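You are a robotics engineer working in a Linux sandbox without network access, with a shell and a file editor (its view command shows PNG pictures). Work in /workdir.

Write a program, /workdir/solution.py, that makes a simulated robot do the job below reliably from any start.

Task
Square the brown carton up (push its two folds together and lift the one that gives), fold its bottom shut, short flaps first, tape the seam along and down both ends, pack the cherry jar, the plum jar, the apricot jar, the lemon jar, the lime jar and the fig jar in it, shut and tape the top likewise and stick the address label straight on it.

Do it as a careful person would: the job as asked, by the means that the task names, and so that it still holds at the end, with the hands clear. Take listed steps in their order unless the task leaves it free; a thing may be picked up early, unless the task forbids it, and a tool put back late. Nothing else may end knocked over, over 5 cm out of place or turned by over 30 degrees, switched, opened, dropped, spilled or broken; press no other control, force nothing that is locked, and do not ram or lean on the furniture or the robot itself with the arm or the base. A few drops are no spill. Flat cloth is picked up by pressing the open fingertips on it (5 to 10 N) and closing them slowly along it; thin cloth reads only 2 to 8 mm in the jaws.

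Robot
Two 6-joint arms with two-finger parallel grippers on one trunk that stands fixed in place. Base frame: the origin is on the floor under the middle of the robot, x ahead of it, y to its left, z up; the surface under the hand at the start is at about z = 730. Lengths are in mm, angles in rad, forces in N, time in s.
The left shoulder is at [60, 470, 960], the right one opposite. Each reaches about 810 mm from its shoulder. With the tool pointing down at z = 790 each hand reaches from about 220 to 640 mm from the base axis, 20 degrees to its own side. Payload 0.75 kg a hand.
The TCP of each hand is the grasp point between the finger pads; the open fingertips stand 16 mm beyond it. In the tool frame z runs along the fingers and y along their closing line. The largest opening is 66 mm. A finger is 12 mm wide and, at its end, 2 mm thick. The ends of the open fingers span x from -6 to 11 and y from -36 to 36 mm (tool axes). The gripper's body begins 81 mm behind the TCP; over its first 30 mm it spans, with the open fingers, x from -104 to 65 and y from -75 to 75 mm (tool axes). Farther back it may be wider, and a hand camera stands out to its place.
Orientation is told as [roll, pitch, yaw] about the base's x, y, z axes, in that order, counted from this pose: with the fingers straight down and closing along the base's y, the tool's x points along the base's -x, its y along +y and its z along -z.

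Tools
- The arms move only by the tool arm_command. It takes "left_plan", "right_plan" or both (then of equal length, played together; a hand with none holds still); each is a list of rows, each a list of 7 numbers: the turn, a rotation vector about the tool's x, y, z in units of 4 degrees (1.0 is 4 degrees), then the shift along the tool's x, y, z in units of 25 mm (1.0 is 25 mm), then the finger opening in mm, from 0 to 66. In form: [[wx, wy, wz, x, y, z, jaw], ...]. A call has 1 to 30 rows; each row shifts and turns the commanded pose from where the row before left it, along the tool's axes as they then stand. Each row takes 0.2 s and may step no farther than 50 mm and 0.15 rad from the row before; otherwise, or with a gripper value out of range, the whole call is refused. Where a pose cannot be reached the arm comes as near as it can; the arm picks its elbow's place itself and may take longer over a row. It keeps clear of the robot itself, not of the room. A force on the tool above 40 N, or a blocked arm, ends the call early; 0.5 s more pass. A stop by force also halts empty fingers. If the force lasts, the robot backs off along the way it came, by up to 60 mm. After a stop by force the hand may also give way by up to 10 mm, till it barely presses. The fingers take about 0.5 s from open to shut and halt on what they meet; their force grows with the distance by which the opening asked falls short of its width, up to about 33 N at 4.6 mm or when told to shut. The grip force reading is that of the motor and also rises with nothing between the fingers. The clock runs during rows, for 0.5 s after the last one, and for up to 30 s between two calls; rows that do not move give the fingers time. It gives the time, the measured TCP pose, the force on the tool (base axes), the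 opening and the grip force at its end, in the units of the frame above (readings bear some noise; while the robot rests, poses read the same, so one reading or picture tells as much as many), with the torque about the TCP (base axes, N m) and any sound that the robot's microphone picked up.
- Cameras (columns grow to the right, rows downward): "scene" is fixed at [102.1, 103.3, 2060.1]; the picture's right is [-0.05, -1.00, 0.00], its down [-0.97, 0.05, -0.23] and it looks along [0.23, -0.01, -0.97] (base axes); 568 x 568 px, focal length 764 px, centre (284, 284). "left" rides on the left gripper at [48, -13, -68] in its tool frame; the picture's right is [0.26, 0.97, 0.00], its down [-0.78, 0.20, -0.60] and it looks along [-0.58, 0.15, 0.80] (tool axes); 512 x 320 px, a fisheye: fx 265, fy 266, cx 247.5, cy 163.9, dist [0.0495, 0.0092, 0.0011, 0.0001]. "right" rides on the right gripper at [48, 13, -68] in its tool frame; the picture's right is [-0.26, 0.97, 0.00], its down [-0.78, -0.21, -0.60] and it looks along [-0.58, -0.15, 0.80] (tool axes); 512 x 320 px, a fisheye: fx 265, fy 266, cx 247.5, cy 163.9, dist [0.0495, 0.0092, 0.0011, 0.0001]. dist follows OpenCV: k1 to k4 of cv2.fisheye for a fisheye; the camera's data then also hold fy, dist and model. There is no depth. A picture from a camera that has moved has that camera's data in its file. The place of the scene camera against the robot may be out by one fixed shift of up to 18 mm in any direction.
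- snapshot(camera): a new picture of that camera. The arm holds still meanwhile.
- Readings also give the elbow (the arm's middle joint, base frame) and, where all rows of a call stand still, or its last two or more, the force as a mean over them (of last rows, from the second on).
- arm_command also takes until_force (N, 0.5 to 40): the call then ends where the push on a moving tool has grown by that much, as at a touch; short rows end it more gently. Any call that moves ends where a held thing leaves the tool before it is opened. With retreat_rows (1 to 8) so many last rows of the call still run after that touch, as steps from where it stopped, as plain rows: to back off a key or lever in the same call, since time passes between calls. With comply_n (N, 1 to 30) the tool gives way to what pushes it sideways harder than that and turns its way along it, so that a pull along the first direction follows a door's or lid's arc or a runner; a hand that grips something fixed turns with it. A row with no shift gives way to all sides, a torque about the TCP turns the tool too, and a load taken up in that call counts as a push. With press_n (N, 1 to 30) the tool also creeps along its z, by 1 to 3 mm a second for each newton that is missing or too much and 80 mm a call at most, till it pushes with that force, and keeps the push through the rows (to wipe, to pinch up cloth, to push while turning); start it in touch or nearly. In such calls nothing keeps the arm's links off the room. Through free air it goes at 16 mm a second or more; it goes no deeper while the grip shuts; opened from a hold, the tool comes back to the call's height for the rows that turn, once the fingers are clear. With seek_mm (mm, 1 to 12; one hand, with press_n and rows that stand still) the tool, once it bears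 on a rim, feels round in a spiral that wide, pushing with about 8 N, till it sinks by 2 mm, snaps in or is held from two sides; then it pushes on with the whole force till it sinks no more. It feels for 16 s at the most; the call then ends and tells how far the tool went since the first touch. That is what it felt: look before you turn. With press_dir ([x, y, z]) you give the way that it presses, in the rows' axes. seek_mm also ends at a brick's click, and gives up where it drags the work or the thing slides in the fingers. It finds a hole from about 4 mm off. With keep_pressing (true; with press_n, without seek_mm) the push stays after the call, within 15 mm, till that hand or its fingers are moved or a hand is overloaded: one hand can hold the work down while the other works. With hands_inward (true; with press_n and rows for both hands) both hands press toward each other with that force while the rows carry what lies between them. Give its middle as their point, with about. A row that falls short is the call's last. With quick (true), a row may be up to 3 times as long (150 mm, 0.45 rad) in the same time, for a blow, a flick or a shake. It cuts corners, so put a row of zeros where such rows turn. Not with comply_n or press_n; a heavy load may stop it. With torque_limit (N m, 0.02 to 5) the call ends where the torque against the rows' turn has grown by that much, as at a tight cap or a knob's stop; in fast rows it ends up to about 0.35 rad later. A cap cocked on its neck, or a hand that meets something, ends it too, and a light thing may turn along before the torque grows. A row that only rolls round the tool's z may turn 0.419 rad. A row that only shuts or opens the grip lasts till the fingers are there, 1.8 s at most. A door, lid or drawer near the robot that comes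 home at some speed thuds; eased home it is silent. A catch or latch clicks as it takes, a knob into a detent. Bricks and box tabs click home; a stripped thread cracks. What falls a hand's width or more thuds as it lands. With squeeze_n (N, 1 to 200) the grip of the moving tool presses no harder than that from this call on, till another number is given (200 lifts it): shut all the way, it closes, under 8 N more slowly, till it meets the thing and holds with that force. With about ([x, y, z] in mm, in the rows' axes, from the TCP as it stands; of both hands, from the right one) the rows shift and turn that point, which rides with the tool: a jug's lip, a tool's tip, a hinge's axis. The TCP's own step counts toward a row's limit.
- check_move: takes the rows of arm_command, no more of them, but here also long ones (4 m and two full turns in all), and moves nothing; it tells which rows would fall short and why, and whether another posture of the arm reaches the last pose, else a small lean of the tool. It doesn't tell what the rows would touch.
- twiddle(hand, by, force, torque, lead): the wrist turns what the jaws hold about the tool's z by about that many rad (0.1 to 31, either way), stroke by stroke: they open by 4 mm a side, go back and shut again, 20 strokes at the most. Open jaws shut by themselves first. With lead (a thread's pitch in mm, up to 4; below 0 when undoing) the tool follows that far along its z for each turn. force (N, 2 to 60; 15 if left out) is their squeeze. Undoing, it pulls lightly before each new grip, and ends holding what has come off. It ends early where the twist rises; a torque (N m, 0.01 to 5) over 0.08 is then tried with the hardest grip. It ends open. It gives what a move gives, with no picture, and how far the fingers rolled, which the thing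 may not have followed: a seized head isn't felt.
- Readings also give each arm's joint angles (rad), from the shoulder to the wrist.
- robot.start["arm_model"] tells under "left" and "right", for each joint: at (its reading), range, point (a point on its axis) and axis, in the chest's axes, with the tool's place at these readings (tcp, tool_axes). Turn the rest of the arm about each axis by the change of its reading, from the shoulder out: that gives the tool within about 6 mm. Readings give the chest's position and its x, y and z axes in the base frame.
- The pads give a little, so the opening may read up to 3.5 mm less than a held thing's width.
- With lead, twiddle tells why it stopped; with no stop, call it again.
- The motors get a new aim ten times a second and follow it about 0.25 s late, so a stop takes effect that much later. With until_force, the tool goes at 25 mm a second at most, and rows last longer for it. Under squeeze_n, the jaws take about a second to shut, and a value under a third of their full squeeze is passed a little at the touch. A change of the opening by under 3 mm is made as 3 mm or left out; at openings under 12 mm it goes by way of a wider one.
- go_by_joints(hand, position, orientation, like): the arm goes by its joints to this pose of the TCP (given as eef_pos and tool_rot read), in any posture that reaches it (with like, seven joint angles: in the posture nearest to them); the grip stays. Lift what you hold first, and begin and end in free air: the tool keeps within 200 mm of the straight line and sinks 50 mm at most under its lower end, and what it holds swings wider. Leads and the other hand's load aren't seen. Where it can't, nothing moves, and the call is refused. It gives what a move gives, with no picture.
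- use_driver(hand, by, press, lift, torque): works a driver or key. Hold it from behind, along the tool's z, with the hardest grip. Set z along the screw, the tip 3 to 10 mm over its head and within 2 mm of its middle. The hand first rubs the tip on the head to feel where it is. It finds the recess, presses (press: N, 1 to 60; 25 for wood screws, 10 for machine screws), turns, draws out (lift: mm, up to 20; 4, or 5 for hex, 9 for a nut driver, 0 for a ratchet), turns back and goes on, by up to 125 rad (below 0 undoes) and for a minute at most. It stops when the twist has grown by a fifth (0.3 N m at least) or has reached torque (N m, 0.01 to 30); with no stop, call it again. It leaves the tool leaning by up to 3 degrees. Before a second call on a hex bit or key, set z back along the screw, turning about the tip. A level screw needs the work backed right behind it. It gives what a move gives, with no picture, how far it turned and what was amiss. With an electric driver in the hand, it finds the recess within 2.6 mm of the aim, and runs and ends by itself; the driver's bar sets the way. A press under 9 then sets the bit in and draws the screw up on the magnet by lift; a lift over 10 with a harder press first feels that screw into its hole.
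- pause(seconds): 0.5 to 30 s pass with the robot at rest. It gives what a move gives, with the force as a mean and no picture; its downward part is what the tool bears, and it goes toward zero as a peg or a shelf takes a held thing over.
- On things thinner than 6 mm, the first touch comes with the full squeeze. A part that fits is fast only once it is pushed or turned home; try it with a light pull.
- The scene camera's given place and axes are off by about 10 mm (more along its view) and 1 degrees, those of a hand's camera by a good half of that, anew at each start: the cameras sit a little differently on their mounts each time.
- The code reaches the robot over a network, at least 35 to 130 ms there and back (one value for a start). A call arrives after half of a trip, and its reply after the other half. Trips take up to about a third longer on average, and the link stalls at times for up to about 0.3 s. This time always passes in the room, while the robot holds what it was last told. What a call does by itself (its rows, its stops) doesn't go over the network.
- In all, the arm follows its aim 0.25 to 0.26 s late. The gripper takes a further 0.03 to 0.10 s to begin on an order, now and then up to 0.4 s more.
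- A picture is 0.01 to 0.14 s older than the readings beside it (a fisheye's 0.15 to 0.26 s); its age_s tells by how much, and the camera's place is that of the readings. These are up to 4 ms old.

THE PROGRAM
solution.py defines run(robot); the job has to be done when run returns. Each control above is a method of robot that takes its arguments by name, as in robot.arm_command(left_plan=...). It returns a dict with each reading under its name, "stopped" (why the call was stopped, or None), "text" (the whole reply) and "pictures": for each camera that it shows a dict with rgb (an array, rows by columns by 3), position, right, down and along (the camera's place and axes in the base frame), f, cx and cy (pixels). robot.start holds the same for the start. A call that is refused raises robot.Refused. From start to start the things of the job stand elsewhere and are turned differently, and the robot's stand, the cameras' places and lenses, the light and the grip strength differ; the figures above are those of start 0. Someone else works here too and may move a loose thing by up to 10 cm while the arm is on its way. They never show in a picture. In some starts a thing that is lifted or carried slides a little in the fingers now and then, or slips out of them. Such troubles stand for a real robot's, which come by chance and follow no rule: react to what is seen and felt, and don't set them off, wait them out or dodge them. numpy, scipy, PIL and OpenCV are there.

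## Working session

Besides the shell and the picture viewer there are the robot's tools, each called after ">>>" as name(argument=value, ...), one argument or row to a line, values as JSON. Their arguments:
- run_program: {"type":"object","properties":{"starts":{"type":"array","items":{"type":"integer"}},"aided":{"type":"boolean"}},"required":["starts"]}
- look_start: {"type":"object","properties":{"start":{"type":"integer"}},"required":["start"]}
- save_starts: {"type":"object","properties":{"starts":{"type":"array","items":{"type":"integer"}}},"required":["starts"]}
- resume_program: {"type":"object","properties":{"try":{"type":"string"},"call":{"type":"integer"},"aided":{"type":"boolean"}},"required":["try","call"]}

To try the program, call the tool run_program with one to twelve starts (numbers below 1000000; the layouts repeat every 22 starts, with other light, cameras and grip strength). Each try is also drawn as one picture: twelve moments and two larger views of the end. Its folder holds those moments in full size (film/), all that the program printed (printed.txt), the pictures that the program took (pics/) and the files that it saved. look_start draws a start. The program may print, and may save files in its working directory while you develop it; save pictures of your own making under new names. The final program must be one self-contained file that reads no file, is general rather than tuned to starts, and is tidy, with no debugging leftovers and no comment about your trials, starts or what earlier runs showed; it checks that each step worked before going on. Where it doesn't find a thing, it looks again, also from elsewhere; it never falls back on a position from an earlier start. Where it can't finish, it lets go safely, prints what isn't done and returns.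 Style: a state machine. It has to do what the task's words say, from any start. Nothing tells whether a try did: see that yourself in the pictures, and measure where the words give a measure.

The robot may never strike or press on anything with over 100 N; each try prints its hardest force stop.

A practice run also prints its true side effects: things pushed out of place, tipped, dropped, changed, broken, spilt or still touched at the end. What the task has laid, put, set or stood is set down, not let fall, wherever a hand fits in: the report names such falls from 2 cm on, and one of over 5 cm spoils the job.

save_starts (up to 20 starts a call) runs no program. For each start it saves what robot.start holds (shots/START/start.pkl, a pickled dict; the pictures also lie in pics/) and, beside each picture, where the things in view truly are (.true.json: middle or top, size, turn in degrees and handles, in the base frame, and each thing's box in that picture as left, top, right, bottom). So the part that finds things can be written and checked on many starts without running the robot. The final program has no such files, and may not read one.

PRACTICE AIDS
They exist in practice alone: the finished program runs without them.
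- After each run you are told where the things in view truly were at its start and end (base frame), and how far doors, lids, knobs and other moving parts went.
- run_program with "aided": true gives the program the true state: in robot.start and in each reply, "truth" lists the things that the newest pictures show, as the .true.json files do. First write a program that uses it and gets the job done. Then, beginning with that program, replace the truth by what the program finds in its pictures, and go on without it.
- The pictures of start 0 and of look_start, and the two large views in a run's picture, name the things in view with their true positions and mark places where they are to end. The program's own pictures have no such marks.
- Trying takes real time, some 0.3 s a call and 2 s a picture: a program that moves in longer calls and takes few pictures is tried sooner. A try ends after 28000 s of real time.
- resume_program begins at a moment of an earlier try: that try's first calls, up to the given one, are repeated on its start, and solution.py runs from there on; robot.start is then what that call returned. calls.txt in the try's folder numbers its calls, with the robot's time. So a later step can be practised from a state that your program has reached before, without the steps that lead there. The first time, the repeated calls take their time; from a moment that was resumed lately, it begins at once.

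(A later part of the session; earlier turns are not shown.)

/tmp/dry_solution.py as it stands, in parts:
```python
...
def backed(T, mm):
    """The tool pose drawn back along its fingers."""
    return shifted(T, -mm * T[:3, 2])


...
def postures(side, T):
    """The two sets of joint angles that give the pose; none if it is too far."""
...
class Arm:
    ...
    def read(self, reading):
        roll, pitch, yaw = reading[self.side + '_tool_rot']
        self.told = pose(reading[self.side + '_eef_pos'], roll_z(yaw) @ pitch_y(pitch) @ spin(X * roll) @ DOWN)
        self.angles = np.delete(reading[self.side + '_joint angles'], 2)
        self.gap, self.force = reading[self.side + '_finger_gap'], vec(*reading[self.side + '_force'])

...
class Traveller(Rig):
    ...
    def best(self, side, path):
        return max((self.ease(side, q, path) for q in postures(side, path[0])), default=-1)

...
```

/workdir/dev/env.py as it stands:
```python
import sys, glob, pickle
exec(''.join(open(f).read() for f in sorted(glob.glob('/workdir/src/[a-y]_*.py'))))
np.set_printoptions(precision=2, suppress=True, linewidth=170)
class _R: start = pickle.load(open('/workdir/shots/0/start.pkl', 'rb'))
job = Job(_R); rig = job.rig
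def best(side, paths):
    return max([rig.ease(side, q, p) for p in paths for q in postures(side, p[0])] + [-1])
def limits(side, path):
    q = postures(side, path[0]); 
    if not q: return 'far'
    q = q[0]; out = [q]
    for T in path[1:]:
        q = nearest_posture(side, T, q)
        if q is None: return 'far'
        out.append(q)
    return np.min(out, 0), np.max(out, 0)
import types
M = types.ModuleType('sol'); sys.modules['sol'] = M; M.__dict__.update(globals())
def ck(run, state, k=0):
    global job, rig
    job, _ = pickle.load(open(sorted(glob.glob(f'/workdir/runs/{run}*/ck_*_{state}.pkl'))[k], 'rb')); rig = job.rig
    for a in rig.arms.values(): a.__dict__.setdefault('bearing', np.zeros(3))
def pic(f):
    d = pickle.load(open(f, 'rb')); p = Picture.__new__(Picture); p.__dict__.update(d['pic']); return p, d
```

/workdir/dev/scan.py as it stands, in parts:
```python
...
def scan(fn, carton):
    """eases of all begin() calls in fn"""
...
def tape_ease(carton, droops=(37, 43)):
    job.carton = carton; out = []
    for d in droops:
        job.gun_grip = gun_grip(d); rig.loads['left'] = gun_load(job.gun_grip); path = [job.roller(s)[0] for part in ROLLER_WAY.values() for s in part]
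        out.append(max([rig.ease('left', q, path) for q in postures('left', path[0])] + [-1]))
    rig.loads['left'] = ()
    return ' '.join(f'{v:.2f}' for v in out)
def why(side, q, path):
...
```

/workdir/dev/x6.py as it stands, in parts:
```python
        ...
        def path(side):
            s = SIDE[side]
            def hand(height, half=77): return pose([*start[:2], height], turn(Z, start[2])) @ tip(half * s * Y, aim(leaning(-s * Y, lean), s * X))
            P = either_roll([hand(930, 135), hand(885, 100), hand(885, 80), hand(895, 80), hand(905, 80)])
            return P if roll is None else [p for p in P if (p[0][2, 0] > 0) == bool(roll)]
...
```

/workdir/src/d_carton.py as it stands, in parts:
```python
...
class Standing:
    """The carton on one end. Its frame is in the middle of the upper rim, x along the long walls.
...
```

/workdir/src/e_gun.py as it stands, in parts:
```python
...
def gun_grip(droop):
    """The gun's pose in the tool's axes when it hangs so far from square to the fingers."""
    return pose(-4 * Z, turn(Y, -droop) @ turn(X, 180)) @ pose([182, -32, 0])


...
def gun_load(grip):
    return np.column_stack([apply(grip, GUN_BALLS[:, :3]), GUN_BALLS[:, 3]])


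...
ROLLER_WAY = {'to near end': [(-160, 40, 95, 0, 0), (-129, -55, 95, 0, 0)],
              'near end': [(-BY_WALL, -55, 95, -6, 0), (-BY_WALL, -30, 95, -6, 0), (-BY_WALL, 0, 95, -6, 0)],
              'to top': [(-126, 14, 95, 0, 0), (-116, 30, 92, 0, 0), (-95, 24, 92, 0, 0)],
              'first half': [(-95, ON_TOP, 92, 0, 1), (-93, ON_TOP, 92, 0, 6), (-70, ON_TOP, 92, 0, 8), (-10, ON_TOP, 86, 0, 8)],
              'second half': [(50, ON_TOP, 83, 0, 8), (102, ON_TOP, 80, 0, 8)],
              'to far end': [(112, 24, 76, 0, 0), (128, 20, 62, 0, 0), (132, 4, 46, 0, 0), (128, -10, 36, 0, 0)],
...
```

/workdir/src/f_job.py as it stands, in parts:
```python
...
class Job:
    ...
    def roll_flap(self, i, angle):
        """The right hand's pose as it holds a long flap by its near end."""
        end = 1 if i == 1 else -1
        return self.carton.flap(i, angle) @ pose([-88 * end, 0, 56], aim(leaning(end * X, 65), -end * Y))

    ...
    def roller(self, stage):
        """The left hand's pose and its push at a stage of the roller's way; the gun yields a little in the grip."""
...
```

```bash
cd /workdir; cat > /tmp/s4.py <<'EOF'
exec(open('/workdir/dev/scan.py').read())
for rim in (917,845):
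  for d in (38,46,53):
    print('rim',rim,'droop',d)
    for yaw in (20,30,40,50):
        row=[]
        for x,y in ((345,20),(345,55),(345,90),(345,125),(375,20),(375,55),(375,90),(375,125),(405,55),(405,90),(405,125)):
            row.append(tape_ease(Standing(x,y,yaw,0,90,90,90,90,rim=rim),(d,)))
        print('  yaw',yaw,' '.join(f'{r:>5s}' for r in row))
job.carton=Standing(343,48,28,0,90,90,90,90,rim=917); job.gun_grip=gun_grip(52); rig.loads['left']=gun_load(job.gun_grip); path=[job.roller(s)[0] for part in ROLLER_WAY.values() for s in part]
print([why('left',q,path) for q in postures('left',path[0])])
EOF
timeout 550 python3 /tmp/s4.py
```

```text
rim 917 droop 38
  yaw 20 -1.00 -1.00  0.04  0.20 -1.00 -1.00 -1.00 -1.00 -1.00 -1.00 -1.00
  yaw 30  0.35  0.35  0.35  0.35  0.17  0.32  0.35  0.35 -1.00 -1.00  0.03
  yaw 40  0.35  0.35  0.35  0.35  0.35  0.35  0.35  0.35  0.35  0.35  0.35
  yaw 50  0.19  0.35  0.35  0.35  0.15  0.35  0.35  0.35  0.35  0.35  0.35
rim 917 droop 46
  yaw 20 -1.00 -1.00 -1.00 -1.00 -1.00 -1.00 -1.00 -1.00 -1.00 -1.00 -1.00
  yaw 30  0.12  0.29  0.35  0.35 -1.00 -1.00 -1.00  0.02 -1.00 -1.00 -1.00
  yaw 40  0.35  0.35  0.35  0.35  0.35  0.35  0.35  0.35  0.27  0.35  0.35
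  yaw 50 -1.00  0.32  0.35  0.35 -1.00  0.27  0.35  0.35  0.20  0.35  0.35
rim 917 droop 53
  yaw 20 -1.00 -1.00 -1.00 -1.00 -1.00 -1.00 -1.00 -1.00 -1.00 -1.00 -1.00
  yaw 30 -1.00 -1.00 -1.00  0.11 -1.00 -1.00 -1.00 -1.00 -1.00 -1.00 -1.00
  yaw 40  0.05  0.35  0.35  0.35 -0.08  0.29  0.35  0.35 -1.00 -1.00 -1.00
  yaw 50 -1.00 -1.00  0.35  0.35 -1.00 -1.00  0.35  0.35 -1.00  0.32  0.35
rim 845 droop 38
  yaw 20 -0.01 -0.01 -0.01 -0.01 -1.00 -1.00 -1.00 -0.06 -1.00 -1.00 -1.00
  yaw 30  0.05  0.05  0.05  0.05  0.14  0.14  0.14  0.14  0.18  0.21  0.22
  yaw 40  0.09  0.09  0.09  0.09  0.27  0.27  0.27  0.27  0.35  0.35  0.35
  yaw 50  0.22  0.22  0.22  0.22  0.35  0.35  0.35  0.35  0.35  0.35  0.35
rim 845 droop 46
  yaw 20 -1.00 -1.00 -1.00 -0.01 -1.00 -1.00 -1.00 -1.00 -1.00 -1.00 -1.00
  yaw 30  0.05  0.05  0.05  0.05  0.14  0.14  0.14  0.14 -1.00 -1.00 -1.00
  yaw 40  0.09  0.09  0.09  0.09  0.27  0.27  0.27  0.27  0.35  0.35  0.35
  yaw 50  0.22  0.22  0.22  0.22  0.33  0.35  0.35  0.35  0.35  0.35  0.35
rim 845 droop 53
  yaw 20 -1.00 -1.00 -1.00 -1.00 -1.00 -1.00 -1.00 -1.00 -1.00 -1.00 -1.00
  yaw 30  0.05  0.05  0.05  0.05 -1.00 -1.00  0.06  0.14 -1.00 -1.00 -1.00
  yaw 40  0.09  0.09  0.09  0.09  0.27  0.27  0.27  0.27  0.28  0.30  0.31
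  yaw 50 -0.03  0.22  0.22  0.22 -1.00  0.35  0.35  0.35  0.35  0.35  0.35
['far', 'far']
```

```bash
cd /workdir; cat > /tmp/s5.py <<'EOF'
exec(open('/workdir/dev/scan.py').read())
def bar():
    path=[job.bar(50,38,85),job.bar(50,38,55),job.bar(50,24,0),job.bar(50,24,18),job.bar(50,-50,18),job.bar(0,-50,18),job.bar(0,-50,0),job.bar(0,-50,70)]
    return f"bar {rig.best('right',path):.2f}"
print('bottom')
for pl in ((347,55,30),(350,60,38),(350,75,38),(345,75,42),(355,90,42),(345,90,45),(350,115,48),(360,75,42),(335,75,42)):
    S=lambda *f: Standing(*pl,0,*f,rim=917)
    a=scan(job.fold_last,S(85,0,85,31)); b=scan(job.press_long,S(85,31,85,31)); job.carton=S(85,0,85,31); r=rig.best('right',[job.roll_flap(3,50),backed(job.roll_flap(3,43),60)])
    t=tape_ease(S(90,90,90,90),(38,46,53)); print(pl,'carry',round(r,2),'last',a,'press',b,bar(),'tape',t)
print('top')
job.packed={'a':1}
for pl in ((360,54,35),(370,54,40),(375,60,42),(375,75,42),(370,60,46),(380,70,46),(360,60,48),(385,50,40)):
    S=lambda *f: Standing(*pl,0,*f,rim=845)
    a=scan(job.fold_over,S(78,-2,78,-44)); t=tape_ease(S(90,90,90,90),(38,46,53)); print(pl,'over',a,bar(),'tape',t)
EOF
timeout 550 python3 /tmp/s5.py
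```

```text
bottom
(347, 55, 30) carry 0.35 last r0.35 press l0.35 r0.35 bar 0.35 tape 0.35 0.27 -1.00
(350, 60, 38) carry 0.35 last r0.35f press l0.35 r0.07 bar 0.27 tape 0.35 0.35 0.35
(350, 75, 38) carry 0.35 last r0.35f press l0.35 r-1.00 bar 0.03 tape 0.35 0.35 0.35
(345, 75, 42) carry 0.35 last r0.35f press l0.35 r-1.00 bar -1.00 tape 0.35 0.35 0.35
(355, 90, 42) carry 0.35 last r0.35f press l0.35 r-1.00 bar -1.00 tape 0.35 0.35 0.35
(345, 90, 45) carry 0.35 last r0.35f press l0.25 r-1.00 bar -1.00 tape 0.35 0.35 0.35
(350, 115, 48) carry 0.35 last r0.35f press l0.22 r-1.00 bar -1.00 tape 0.35 0.35 0.35
(360, 75, 42) carry 0.35 last r0.35f press l0.35 r-1.00 bar -1.00 tape 0.35 0.35 0.35
(335, 75, 42) carry 0.35 last r0.35f press l0.21 r-1.00 bar 0.02 tape 0.35 0.35 0.35
top
(360, 54, 35) over r0.27f l0.35 l0.29 r0.31 bar 0.20 tape 0.11 0.11 0.11
(370, 54, 40) over r0.34f l0.35 l0.29 r0.20 bar 0.09 tape 0.23 0.23 0.23
(375, 60, 42) over r0.35f l0.35 l0.29 r-1.00 bar -0.10 tape 0.30 0.30 0.30
(375, 75, 42) over r0.35f l0.35 l0.24 r-1.00 bar -1.00 tape 0.30 0.30 0.30
(370, 60, 46) over r0.35f l0.35 l0.33 r-1.00 bar -1.00 tape 0.33 0.33 0.33
(380, 70, 46) over r0.32f l0.35 l0.30 r-1.00 bar -1.00 tape 0.35 0.35 0.35
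(360, 60, 48) over r0.33f l0.35 l0.27 r-1.00 bar -1.00 tape 0.29 0.29 0.29
(385, 50, 40) over r0.35f l0.35 l0.33 r-1.00 bar 0.03 tape 0.34 0.34 0.34
```

```bash
cd /workdir; cat > /tmp/s6.py <<'EOF'
exec(open('/workdir/dev/scan.py').read())
def bar():
    path=[job.bar(50,38,85),job.bar(50,38,55),job.bar(50,24,0),job.bar(50,24,18),job.bar(50,-50,18),job.bar(0,-50,18),job.bar(0,-50,0),job.bar(0,-50,70)]
    return rig.best('right',path)
import re
for rim in (917,845):
  print(rim); job.packed={'a':1} if rim<900 else {}
  for yaw in (32,35,38):
    for x in ((325,337,350) if rim>900 else (355,367,380)):
      row=[]
      for y in ((30,45,60) if rim>900 else (10,28,45)):
        S=lambda *f: Standing(x,y,yaw,0,*f,rim=rim)
        b=scan(job.press_long,S(85,31,85,31)) if rim>900 else scan(job.fold_over,S(78,-2,78,-44))
        t=tape_ease(S(90,90,90,90),(38,46,53)); row.append(f'y{y} {b} b{bar():.2f} t {t}'.replace('0.','.'))
      print(' ',yaw,x,' | '.join(row))
EOF
timeout 570 python3 /tmp/s6.py
```

```text
917
  32 325 y30 l.35 r.35 b.35 t .29 .29 .22 | y45 l.35 r.35 b.35 t .29 .29 .29 | y60 l.35 r.35 b.35 t .29 .29 .29
  32 337 y30 l.35 r.35 b.35 t .35 .35 -.04 | y45 l.35 r.35 b.35 t .35 .35 .10 | y60 l.35 r.35 b.35 t .35 .35 .19
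  32 350 y30 l.35 r.35 b.35 t .35 .28 -1.00 | y45 l.35 r.35 b.35 t .35 .33 -1.00 | y60 l.35 r.35 b.35 t .35 .35 -1.00
  35 325 y30 l.35 r.35 b.35 t .31 .31 .31 | y45 l.35 r.35 b.35 t .31 .31 .31 | y60 l.35 r.35 b.35 t .31 .31 .31
  35 337 y30 l.35 r.35 b.35 t .35 .35 .30 | y45 l.35 r.35 b.35 t .35 .35 .35 | y60 l.35 r.35 b.35 t .35 .35 .35
  35 350 y30 l.35 r.35 b.35 t .35 .35 .10 | y45 l.35 r.35 b.35 t .35 .35 .19 | y60 l.35 r.27 b.32 t .35 .35 .25
  38 325 y30 l.35 r.35 b.35 t .34 .34 .34 | y45 l.35 r.35 b.35 t .34 .34 .34 | y60 l.35 r.35 b.35 t .34 .34 .34
  38 337 y30 l.35 r.35 b.35 t .35 .35 .35 | y45 l.35 r.35 b.35 t .35 .35 .35 | y60 l.35 r.26 b.33 t .35 .35 .35
  38 350 y30 l.35 r.35 b.35 t .35 .35 .34 | y45 l.35 r.26 b.34 t .35 .35 .35 | y60 l.35 r.07 b.27 t .35 .35 .35
845
  32 355 y10 r.22f l.06 l.35 r.35 b.35 t .07 .07 .07 | y28 r.22f l.30 l.35 r.35 b.32 t .07 .07 .07 | y45 r.22f l.35 l.32 r.35 b.28 t .07 .07 .07
  32 367 y10 r.30f l-1.00 l.35 r.35 b.33 t .12 .12 .07 | y28 r.30f l.14 l.35 r.35 b.29 t .12 .12 .12 | y45 r.30f l.32 l.35 r.35 b.24 t .12 .12 .12
  32 380 y10 r.35f l-1.00 l.35 r.35 b.30 t .19 .19 -1.00 | y28 r.35f l-1.00 l.35 r.35 b.25 t .19 .19 -1.00 | y45 r.35f l.17 l.35 r.31 b.20 t .19 .19 .03
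  35 355 y10 r.24f l.21 l.35 r.35 b.33 t .09 .09 .09 | y28 r.24f l.35 l.33 r.35 b.29 t .09 .09 .09 | y45 r.24f l.35 l.29 r.34 b.24 t .09 .09 .09
  35 367 y10 r.31f l-.01 l.35 r.35 b.30 t .15 .15 .15 | y28 r.31f l.26 l.35 r.35 b.26 t .15 .15 .15 | y45 r.31f l.35 l.32 r.31 b.21 t .15 .15 .15
  35 380 y10 r.35f l-1.00 l.35 r.35 b.26 t .23 .23 .18 | y28 r.35f l.07 l.35 r.31 b.22 t .23 .23 .22 | y45 r.35f l.28 l.35 r.27 b.16 t .23 .23 .23
  38 355 y10 r.25f l.31 l.35 r.35 b.30 t .12 .12 .12 | y28 r.25f l.35 l.33 r.35 b.26 t .12 .12 .12 | y45 r.25f l.35 l.28 r.30 b.21 t .12 .12 .12
  38 367 y10 r.32f l.17 l.35 r.35 b.27 t .18 .18 .18 | y28 r.32f l.34 l.35 r.31 b.22 t .18 .18 .18 | y45 r.32f l.35 l.31 r.27 b.17 t .18 .18 .18
  38 380 y10 r.35f l-1.00 l.35 r.31 b.23 t .27 .27 .27 | y28 r.35f l.21 l.35 r.27 b.18 t .27 .27 .27 | y45 r.35f l.34 l.34 r.22 b.12 t .27 .27 .27
```

```bash
cd /workdir; ls; wc -l src/* dev/*; cat src/a_core.py
```

```text
__pycache__
dev
pics
runs
shots
solution.py
src
start0
v
   476 src/a_core.py
   184 src/b_jars.py
    61 src/c_fit.py
   171 src/c_travel.py
   138 src/d_carton.py
    94 src/e_gun.py
    71 src/e_label.py
   763 src/f_job.py
    71 dev/box.py
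    45 dev/calfit.py
     7 dev/crop.py
    23 dev/dbg.py
    45 dev/design.py
    42 dev/dry.py
    23 dev/dry_stubs.py
     4 dev/dryall.sh
    20 dev/e1.py
    29 dev/e10.py
    16 dev/e11.py
    16 dev/e12.py
    31 dev/e13.py
    25 dev/e14.py
    15 dev/e15.py
    13 dev/e16.py
    22 dev/e17.py
    17 dev/e18.py
    26 dev/e19.py
    19 dev/e2.py
    30 dev/e20.py
    33 dev/e21.py
    25 dev/e22.py
    16 dev/e23.py
    21 dev/e24.py
    22 dev/e25.py
    23 dev/e26.py
    19 dev/e3.py
    11 dev/e4.py
    18 dev/e5.py
    18 dev/e6.py
    16 dev/e7.py
     6 dev/e8.py
    24 dev/e9.py
    24 dev/env.py
    10 dev/f1.py
    26 dev/f2.py
    14 dev/fric.py
    11 dev/g1.py
    36 dev/g2.py
    13 dev/g3.py
    17 dev/g4.py
    16 dev/g5.py
    18 dev/g6.py
     7 dev/g7.py
     8 dev/g8.py
    29 dev/gun.py
   145 dev/harness.py
    21 dev/layouts.py
   179 dev/lib.py
    69 dev/lidcols.pkl
    12 dev/mk.py
     2 dev/mk.sh
    27 dev/q1.py
     6 dev/q2.py
    25 dev/s1.py
    22 dev/s2.py
    15 dev/s3.py
    14 dev/s4.py
    11 dev/s5.py
    12 dev/s6.py
     9 dev/s7.py
    17 dev/s8.py
    10 dev/s9.py
    37 dev/scan.py
    15 dev/sheet.py
    12 dev/show.py
    15 dev/stiff.py
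     5 dev/t_a.py
    15 dev/t_cal.py
    11 dev/t_cal2.py
    15 dev/t_fing.py
    16 dev/t_fit.py
    22 dev/t_flip.py
     8 dev/t_gun.py
    11 dev/t_gun2.py
     8 dev/t_label.py
    21 dev/t_lids.py
    21 dev/t_mod.py
    49 dev/t_pack.py
    13 dev/t_plan.py
    25 dev/tools.py
    15 dev/x1.py
    10 dev/x10.py
    36 dev/x11.py
    16 dev/x2.py
    18 dev/x3.py
    18 dev/x4.py
     4 dev/x5.py
    22 dev/x6.py
     8 dev/x7.py
     5 dev/x8.py
    10 dev/x9.py
  4055 total
"""Set up a flat carton, tape its bottom, pack six jars, tape its top and label it.

Lengths are in mm and in the base frame; poses are 4 x 4 matrices.
"""
import math
from functools import cached_property

import cv2
import numpy as np
from scipy.optimize import least_squares

# ---------------------------------------------------------------- geometry

TABLE = 730.0
X, Y, Z = np.eye(3)
DOWN = np.diag([-1.0, 1.0, -1.0])
SIDE = {'left': 1.0, 'right': -1.0}
NO_PUSH = np.zeros(3)


def vec(*values):
    return np.array(values, float)


def unit(v):
    return np.asarray(v, float) / np.linalg.norm(v)


def cross(a, b):
    return vec(a[1] * b[2] - a[2] * b[1], a[2] * b[0] - a[0] * b[2], a[0] * b[1] - a[1] * b[0])


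def sin(deg):
    return math.sin(math.radians(deg))


def cos(deg):
    return math.cos(math.radians(deg))


def wrap(deg, period=360.0):
    return (deg + period / 2) % period - period / 2


def heading(v):
    return math.degrees(math.atan2(v[1], v[0]))


def level(deg):
    return vec(cos(deg), sin(deg), 0)


def spin(w):
    """The rotation matrix of a rotation vector."""
    return cv2.Rodrigues(np.array(w, float))[0]


def turn(axis, deg):
    return spin(unit(axis) * math.radians(deg))


def rotvec(R):
    w = vec(R[2, 1] - R[1, 2], R[0, 2] - R[2, 0], R[1, 0] - R[0, 1]) / 2
    s, c = np.linalg.norm(w), (np.trace(R) - 1) / 2
    if s < 1e-6:
        return w if c > 0 else cv2.Rodrigues(np.array(R))[0].ravel()
    return w * math.atan2(s, c) / s


def pose(p, R=np.eye(3)):
    T = np.eye(4)
    T[:3, :3], T[:3, 3] = R, p
    return T


def inv(T):
    return pose(-T[:3, :3].T @ T[:3, 3], T[:3, :3].T)


def apply(T, p):
    return np.asarray(p, float) @ T[:3, :3].T + T[:3, 3]


def shifted(T, d):
    return pose(T[:3, 3] + d, T[:3, :3])


def backed(T, mm):
    """The tool pose drawn back along its fingers."""
    return shifted(T, -mm * T[:3, 2])


def about(p, axis, deg):
    R = turn(axis, deg)
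    return pose(np.asarray(p) - R @ p, R)


def aim(z, y):
    """Tool axes with the fingers along z, closing as nearly as may be along y."""
    z = unit(z)
    y = unit(np.asarray(y, float) - z * np.dot(y, z))
    return np.column_stack([cross(y, z), y, z])


def leaning(d, deg):
    """The direction that leans from straight down toward the level direction d."""
    return unit(d) * sin(deg) - Z * cos(deg)


def tip(p, R):
    """The tool pose that has its fingertips at p."""
    return pose(np.asarray(p, float) - 16 * R[:, 2], R)


def blend(A, B, t):
    return pose(A[:3, 3] + t * (B[:3, 3] - A[:3, 3]), A[:3, :3] @ spin(t * rotvec(A[:3, :3].T @ B[:3, :3])))


def apart(A, B):
    """Distance and angle (degrees) between two poses."""
    return np.linalg.norm(A[:3, 3] - B[:3, 3]), math.degrees(np.linalg.norm(rotvec(A[:3, :3].T @ B[:3, :3])))


def steps(A, B, mm, deg):
    distance, angle = apart(A, B)
    return max(1, math.ceil(max(distance / mm, angle / deg) - 1e-6))


def between(A, B, n):
    return [blend(A, B, (i + 1) / n) for i in range(n)]


class Trouble(Exception):
    """A step did not work out."""


# ---------------------------------------------------------------- kinematics

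RANGE = np.array([[-3.054, 3.054], [-1.815, 1.221], [0.35, 3.106], [-3.054, 3.054], [-1.832, 2.199], [-3.054, 3.054]])
UPPER_ARM, FOREARM, HAND, ELBOW_BEND = 305.94, 300.0, 200.0, 0.1974
PLAY = np.radians([0.22, 1.05, 0.52, 0.17, 0.26, 0.24])  # friction lets a joint trail its aim by this much
SAG = np.radians([0, 0.3, 0.1, 0, 0, 0])
STIFFNESS = vec(200, 185, 400, 65, 250, 30)  # N m / rad


def shoulder(side):
    return vec(60, 470 * SIDE[side], 960)


def roll_z(a):
    c, s = math.cos(a), math.sin(a)
    return np.array([[c, -s, 0], [s, c, 0], [0, 0, 1]])


def pitch_y(a):
    c, s = math.cos(a), math.sin(a)
    return np.array([[c, 0, s], [0, 1, 0], [-s, 0, c]])


def chain(side, q):
    """The tool pose, and a point and the direction of each joint's axis."""
    s, base = -SIDE[side], shoulder(side)
    waist = roll_z(s * q[0])
    elbow = base + waist @ pitch_y(q[1] + ELBOW_BEND)[:, 2] * UPPER_ARM
    fore = waist @ pitch_y(q[1] + q[2]) @ roll_z(s * q[3])
    wrist = elbow + fore[:, 2] * FOREARM
    R = fore @ pitch_y(q[4]) @ roll_z(s * q[5])
    axes = [s * Z, waist[:, 1], waist[:, 1], s * fore[:, 2], fore[:, 1], s * R[:, 2]]
    return pose(wrist + R[:, 2] * HAND, R), np.array([base, base, elbow, wrist, wrist, wrist]), np.array(axes)


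def forward(side, q):
    return chain(side, q)[0]


def jacobian(side, q):
    """How the TCP shifts (m) and turns with each joint."""
    T, points, axes = chain(side, q)
    return np.vstack([np.cross(axes, T[:3, 3] - points).T / 1000, axes.T])


def postures(side, T):
    """The two sets of joint angles that give the pose; none if it is too far."""
    s = -SIDE[side]
    w = T[:3, 3] - HAND * T[:3, 2] - shoulder(side)
    d = np.linalg.norm(w)
    if not 20 < d < UPPER_ARM + FOREARM - 0.01:
        return []
    waist = math.atan2(w[1], w[0])
    lift = math.atan2(math.hypot(w[0], w[1]), w[2]) - math.acos((UPPER_ARM ** 2 + d ** 2 - FOREARM ** 2) / (2 * UPPER_ARM * d))
    bend = math.pi - math.acos((UPPER_ARM ** 2 + FOREARM ** 2 - d ** 2) / (2 * UPPER_ARM * FOREARM))
    M = (roll_z(waist) @ pitch_y(lift + bend)).T @ T[:3, :3]
    return [vec(s * waist, lift - ELBOW_BEND, bend + ELBOW_BEND, s * math.atan2(k * M[1, 2], k * M[0, 2]),
                k * math.acos(min(1, max(-1, M[2, 2]))), s * math.atan2(k * M[2, 1], -k * M[2, 0])) for k in (1, -1)]


def nearest_posture(side, T, q):
    options = postures(side, T)
    for option in options:
        option[[3, 5]] += 2 * math.pi * np.round((q - option)[[3, 5]] / (2 * math.pi))
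    return min(options, key=lambda option: np.abs(option - q).sum(), default=None)


def wrist_bend(a, b):
    """On the step between two postures: the least bend of the wrist, and how much the hand swings about it."""
    first, last = (q[4] * vec(math.cos(q[3]), math.sin(q[3])) for q in (a, b))
    swing = last - first
    return np.linalg.norm(first + swing * np.clip(-first @ swing / (swing @ swing + 1e-12), 0, 1)), np.linalg.norm(swing)


def hasty(a, b):
    """Whether the step between two postures is too long for one row; a nearly straight wrist needs very short ones."""
    bend, swing = wrist_bend(a, b)
    return np.abs(a - b).max() > 0.3 or bend < 0.13 and swing > 0.015


def margin(side, q):
    """Room (rad) to the joints' ends and, in like measure, before the left elbow swings out to the room's wall."""
    if q is None:
        return -1.0
    outward = -math.sin(q[0]) * math.sin(q[1] + ELBOW_BEND) * UPPER_ARM if side == 'left' and q[0] > 0 else 0
    return min(np.min(q - RANGE[:, 0]), np.min(RANGE[:, 1] - q), (60 - outward) / 100)


# ---------------------------------------------------------------- pictures

def _mount(position, right, down):
    z = unit(cross(right, down))
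    return pose(position, aim(z, down))


MOUNT = {'left': _mount([47.6, -12.6, -67.3], [0.26, 0.97, 0], [-0.78, 0.2, -0.6]),
         'right': _mount([47.6, 12.6, -68.9], [-0.26, 0.97, 0], [-0.78, -0.21, -0.6])}


def viewpoint(side, target, direction, distance, right):
    """The tool pose from which the hand's camera looks at the target."""
    z = unit(direction)
    return pose(np.asarray(target) - distance * z, aim(z, cross(z, right))) @ inv(MOUNT[side])


class Picture:
    def __init__(self, camera, data):
        self.camera, self.rgb = camera, np.ascontiguousarray(data['rgb'], np.uint8)
        self.fisheye = data.get('model') == 'fisheye'
        self.T = self.told = pose(data['position'], aim(data['along'], data['down']))
        self.focal, self.centre = vec(data['f'], data.get('fy', data['f'])), vec(data['cx'], data['cy'])
        self.dist = np.asarray(data.get('dist', [0] * 4), float)

    def bend(self, angle):
        k, a2 = self.dist, angle * angle
        return angle * (1 + a2 * (k[0] + a2 * (k[1] + a2 * (k[2] + a2 * k[3]))))

    def project(self, points, T=None):
        T = self.T if T is None else T
        p = (np.asarray(points, float) - T[:3, 3]) @ T[:3, :3]
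        if not self.fisheye:
            return self.centre + self.focal * p[..., :2] / np.maximum(p[..., 2:], 1.0)
        r = np.maximum(np.hypot(p[..., 0], p[..., 1]), 1e-9)
        return self.centre + self.focal * p[..., :2] * (self.bend(np.arctan2(r, p[..., 2])) / r)[..., None]

    def ray(self, pixels):
        m = (np.asarray(pixels, float) - self.centre) / self.focal
        depth = np.ones(m.shape[:-1])
        if self.fisheye:
            r = np.maximum(np.hypot(m[..., 0], m[..., 1]), 1e-9)
            angle = r
            for _ in range(8):
                angle = angle * r / self.bend(angle)
            m, depth = m * (np.sin(angle) / r)[..., None], np.cos(angle)
        d = np.concatenate([m, depth[..., None]], -1)
        return d / np.linalg.norm(d, axis=-1, keepdims=True) @ self.T[:3, :3].T

    def on_level(self, pixels, z):
        d, origin = self.ray(pixels), self.T[:3, 3]
        return origin + d * ((z - origin[2]) / d[..., 2])[..., None]

    def shows(self, pixels, border=2):
        return np.all((pixels >= border) & (pixels <= np.array(self.rgb.shape[1::-1]) - 1 - border), axis=-1)

    def sample(self, pixels, image=None):
        """The picture's values at a two-dimensional array of pixel places."""
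        pixels = pixels.astype(np.float32)
        return cv2.remap(self.rgb if image is None else image, pixels[..., 0], pixels[..., 1], cv2.INTER_LINEAR,
                         borderMode=cv2.BORDER_REPLICATE)


# ---------------------------------------------------------------- the arms

class Arm:
    """What is known of one arm. Its angles are the true ones: the readings plus an offset."""

    def __init__(self, side, reading):
        self.side, self.offset, self.mount = side, np.zeros(6), np.eye(4)
        self.jaw, self.bearing = reading[side + '_finger_gap'], np.zeros(3)
        self.read(reading)
        self.restart()

    def read(self, reading):
        roll, pitch, yaw = reading[self.side + '_tool_rot']
        self.told = pose(reading[self.side + '_eef_pos'], roll_z(yaw) @ pitch_y(pitch) @ spin(X * roll) @ DOWN)
        self.angles = np.delete(reading[self.side + '_joint angles'], 2)
        self.gap, self.force = reading[self.side + '_finger_gap'], vec(*reading[self.side + '_force'])

    def restart(self):
        """Take the present pose as the commanded one."""
        self.sent, self.goal = self.told, self.q
        self.way, self.trim, self.push = np.zeros(6), np.zeros(6), np.zeros(3)

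    @property
    def q(self):
        return self.angles + self.offset

    @property
    def at(self):
        return self.corrected(self.told, self.angles)

    @property
    def aimed(self):
        return forward(self.side, self.goal)

    def corrected(self, told, angles):
        return told @ inv(forward(self.side, angles)) @ forward(self.side, angles + self.offset)

    def follow_wrist(self):
        """A wrist that came near straight may have gone on bent the other way."""
        if np.abs(self.goal - self.q).max() > 1.5:
            self.goal, self.trim = nearest_posture(self.side, self.aimed, self.q), np.zeros(6)

    def note_way(self, change):
        self.way = np.clip(self.way + change / np.maximum(0.004, PLAY / 4), -1, 1)

    def command_for(self, q, push):
        """The pose to send so that the joints come to q and the tool's bearing point pushes with that force."""
        self.note_way(q - self.goal)
        self.goal = q
        lever = forward(self.side, q)[:3, :3] @ self.bearing / 1000
        strain = jacobian(self.side, q).T @ np.append(push, cross(lever, push)) / STIFFNESS
        return forward(self.side, q - self.offset + self.trim + PLAY * self.way - SAG + strain)


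class Rig:
    """Moves the two arms to true poses, and takes pictures with true camera places."""

    def __init__(self, robot):
        self.robot, self.reading = robot, robot.start
        self.arms = {side: Arm(side, robot.start) for side in SIDE}
        self.scene_shift = np.eye(4)
        self.heard, self.still = set(), True

    def __getitem__(self, side):
        return self.arms[side]

    def call(self, name, **arguments):
        try:
            self.reading = getattr(self.robot, name)(**arguments)
        except self.robot.Refused as refusal:
            raise Trouble(f'{name} was refused: {refusal}') from refusal
        self.still = name == 'pause' or self.still and name == 'snapshot'
        if 'left_eef_pos' in self.reading:
            for arm in self.arms.values():
                arm.read(self.reading)
        self.heard |= {sound for sound in ('rip', 'snap', 'thud') for line in self.reading['text'].split('\n')
                       if line.startswith('heard') and sound in line}
        return self.reading

    def picture(self, camera):
        if not self.still and camera != 'scene':
            self.call('pause', seconds=0.5)
        picture = Picture(camera, self.call('snapshot', camera=camera)['pictures'][camera])
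        picture.angles = None if camera == 'scene' else self[camera].angles
        picture.hand = None if camera == 'scene' else self[camera].told
        self.place(picture)
        return picture

    def place(self, picture):
        if picture.camera == 'scene':
            picture.T = picture.told @ self.scene_shift
        else:
            arm = self[picture.camera]
            picture.T = forward(arm.side, picture.angles + arm.offset) @ MOUNT[arm.side] @ arm.mount

    def move(self, mm=40.0, deg=7.0, jaw=None, push=None, hold=0, **paths):
        """Take one hand or both in straight lines through poses, at mm and deg a row at the most."""
        paths = {side: [path] if isinstance(path, np.ndarray) else list(path) for side, path in paths.items()}
        legs = max(map(len, paths.values()))
        poses = {side: [self[side].aimed] for side in paths}
        for leg in range(legs):
            ends = {side: path[min(leg, len(path) - 1)] for side, path in paths.items()}
            n = max(steps(poses[side][-1], ends[side], mm, deg) for side in paths)
            for side in paths:
                poses[side] += between(poses[side][-1], ends[side], n)
        tracks, row = {side: [self[side].goal] for side in paths}, 1
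        while row < len(poses[side]):
            ahead = {side: nearest_posture(side, poses[side][row], tracks[side][-1]) for side in paths}
            for side, q in ahead.items():
                if q is None or margin(side, q - self[side].offset) < 0.02:
                    raise Trouble(f'the {side} hand cannot reach {np.round(poses[side][row][:3, 3])}')
            if any(hasty(tracks[side][-1], q) and steps(*poses[side][row - 1:row + 1], 1, 0.3) > 1 for side, q in ahead.items()):
                for P in poses.values():
                    P.insert(row, blend(P[row - 1], P[row], 0.5))
                continue
            tracks, row = {side: tracks[side] + [q] for side, q in ahead.items()}, row + 1
        self.play({side: track[1:] for side, track in tracks.items()}, jaw, push, hold)

    def play(self, tracks, jaw=None, push=None, hold=0):
        """Send equally long lists of postures; the push changes evenly on the way."""
        poses = {side: [self[side].sent] for side in tracks}
        pushes = {side: (self[side].push, self.pick(push, side, self[side].push)) for side in tracks}
        count = len(next(iter(tracks.values())))
        for i in range(count):
            ends = {side: self[side].command_for(tracks[side][i], old + (new - old) * (i + 1) / count)
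                    for side, (old, new) in pushes.items()}
            n = max(steps(poses[side][-1], ends[side], 49, 8.5) for side in tracks)
            for side in tracks:
                poses[side] += between(poses[side][-1], ends[side], n)
        rows = {}
        for side, P in poses.items():
            arm = self[side]
            arm.sent, arm.push, arm.jaw = P[-1], pushes[side][1], self.pick(jaw, side, arm.jaw)
            shifts = [inv(A) @ B for A, B in zip(P, P[1:])] + [np.eye(4)] * hold
            rows[side] = [[*(np.degrees(rotvec(D[:3, :3])) / 4).tolist(), *(D[:3, 3] / 25).tolist(), float(arm.jaw)] for D in shifts]
        for first in range(0, len(next(iter(rows.values()))), 30):
            reply = self.call('arm_command', **{side + '_plan': plan[first:first + 30] for side, plan in rows.items()})
            if reply['stopped'] or 'short by' in reply['text']:
                for side in tracks:
                    self[side].restart()
                raise Trouble(f"a move was cut short: {reply['stopped'] or 'out of reach'}")
        for side in tracks:
            self[side].follow_wrist()

    @staticmethod
    def pick(value, side, default):
        value = value.get(side) if isinstance(value, dict) else value
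        return default if value is None else value

    def grip(self, side, jaw, hold=0):
        self.play({side: [self[side].goal]}, jaw, None, hold)

    def settle(self, *sides, within=1.5):
        """In free air, trim the commands till the hands are where they are meant to be."""
        for _ in range(3):
            off = [side for side in sides if apart(self[side].at, self[side].aimed)[0] > within]
            if not off:
                return
            for side in off:
                arm = self[side]
                wanted, now = arm.aimed, arm.at
                miss = np.append((wanted - now)[:3, 3] / 1000, rotvec(wanted[:3, :3] @ now[:3, :3].T))
                error = np.clip(np.linalg.lstsq(jacobian(side, arm.goal), miss, rcond=0.03)[0], -0.05, 0.05)
                error[np.abs(error) < 0.0015] = 0
                arm.trim = arm.trim + error
                arm.way = np.where(error == 0, arm.way, np.sign(error))
            self.play({side: [self[side].goal] for side in off})

    def touch_down(self, *sides, reach=7):
        """Creep on downward, in steps, till each hand sinks no more. Gives how far below its present aim each one rests."""
        start, met = {side: self[side].aimed[2, 3] for side in sides}, {}
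        for _ in range(reach):
            before = {side: self[side].at[2, 3] for side in sides if side not in met}
            self.move(**{side: shifted(self[side].aimed, -3 * Z) for side in before}, hold=1)
            for side, height in before.items():
                now = self[side].at[2, 3]
                if height - now < 1.2 and now - self[side].aimed[2, 3] > 2:
                    met[side] = start[side] - now
            if len(met) == len(sides):
                return [met[side] for side in sides]
        raise Trouble('nothing was felt under the hand')

    def go_by_joints(self, side, q):
        arm = self[side]
        T = forward(side, q - arm.offset)
        R = T[:3, :3] @ DOWN
        self.call('go_by_joints', hand=side, position=T[:3, 3].tolist(), like=np.insert(q - arm.offset, 2, 0).tolist(),
                  orientation=[math.atan2(R[2, 1], R[2, 2]), -math.asin(np.clip(R[2, 0], -1, 1)), math.atan2(R[1, 0], R[0, 0])])
        arm.restart()
```

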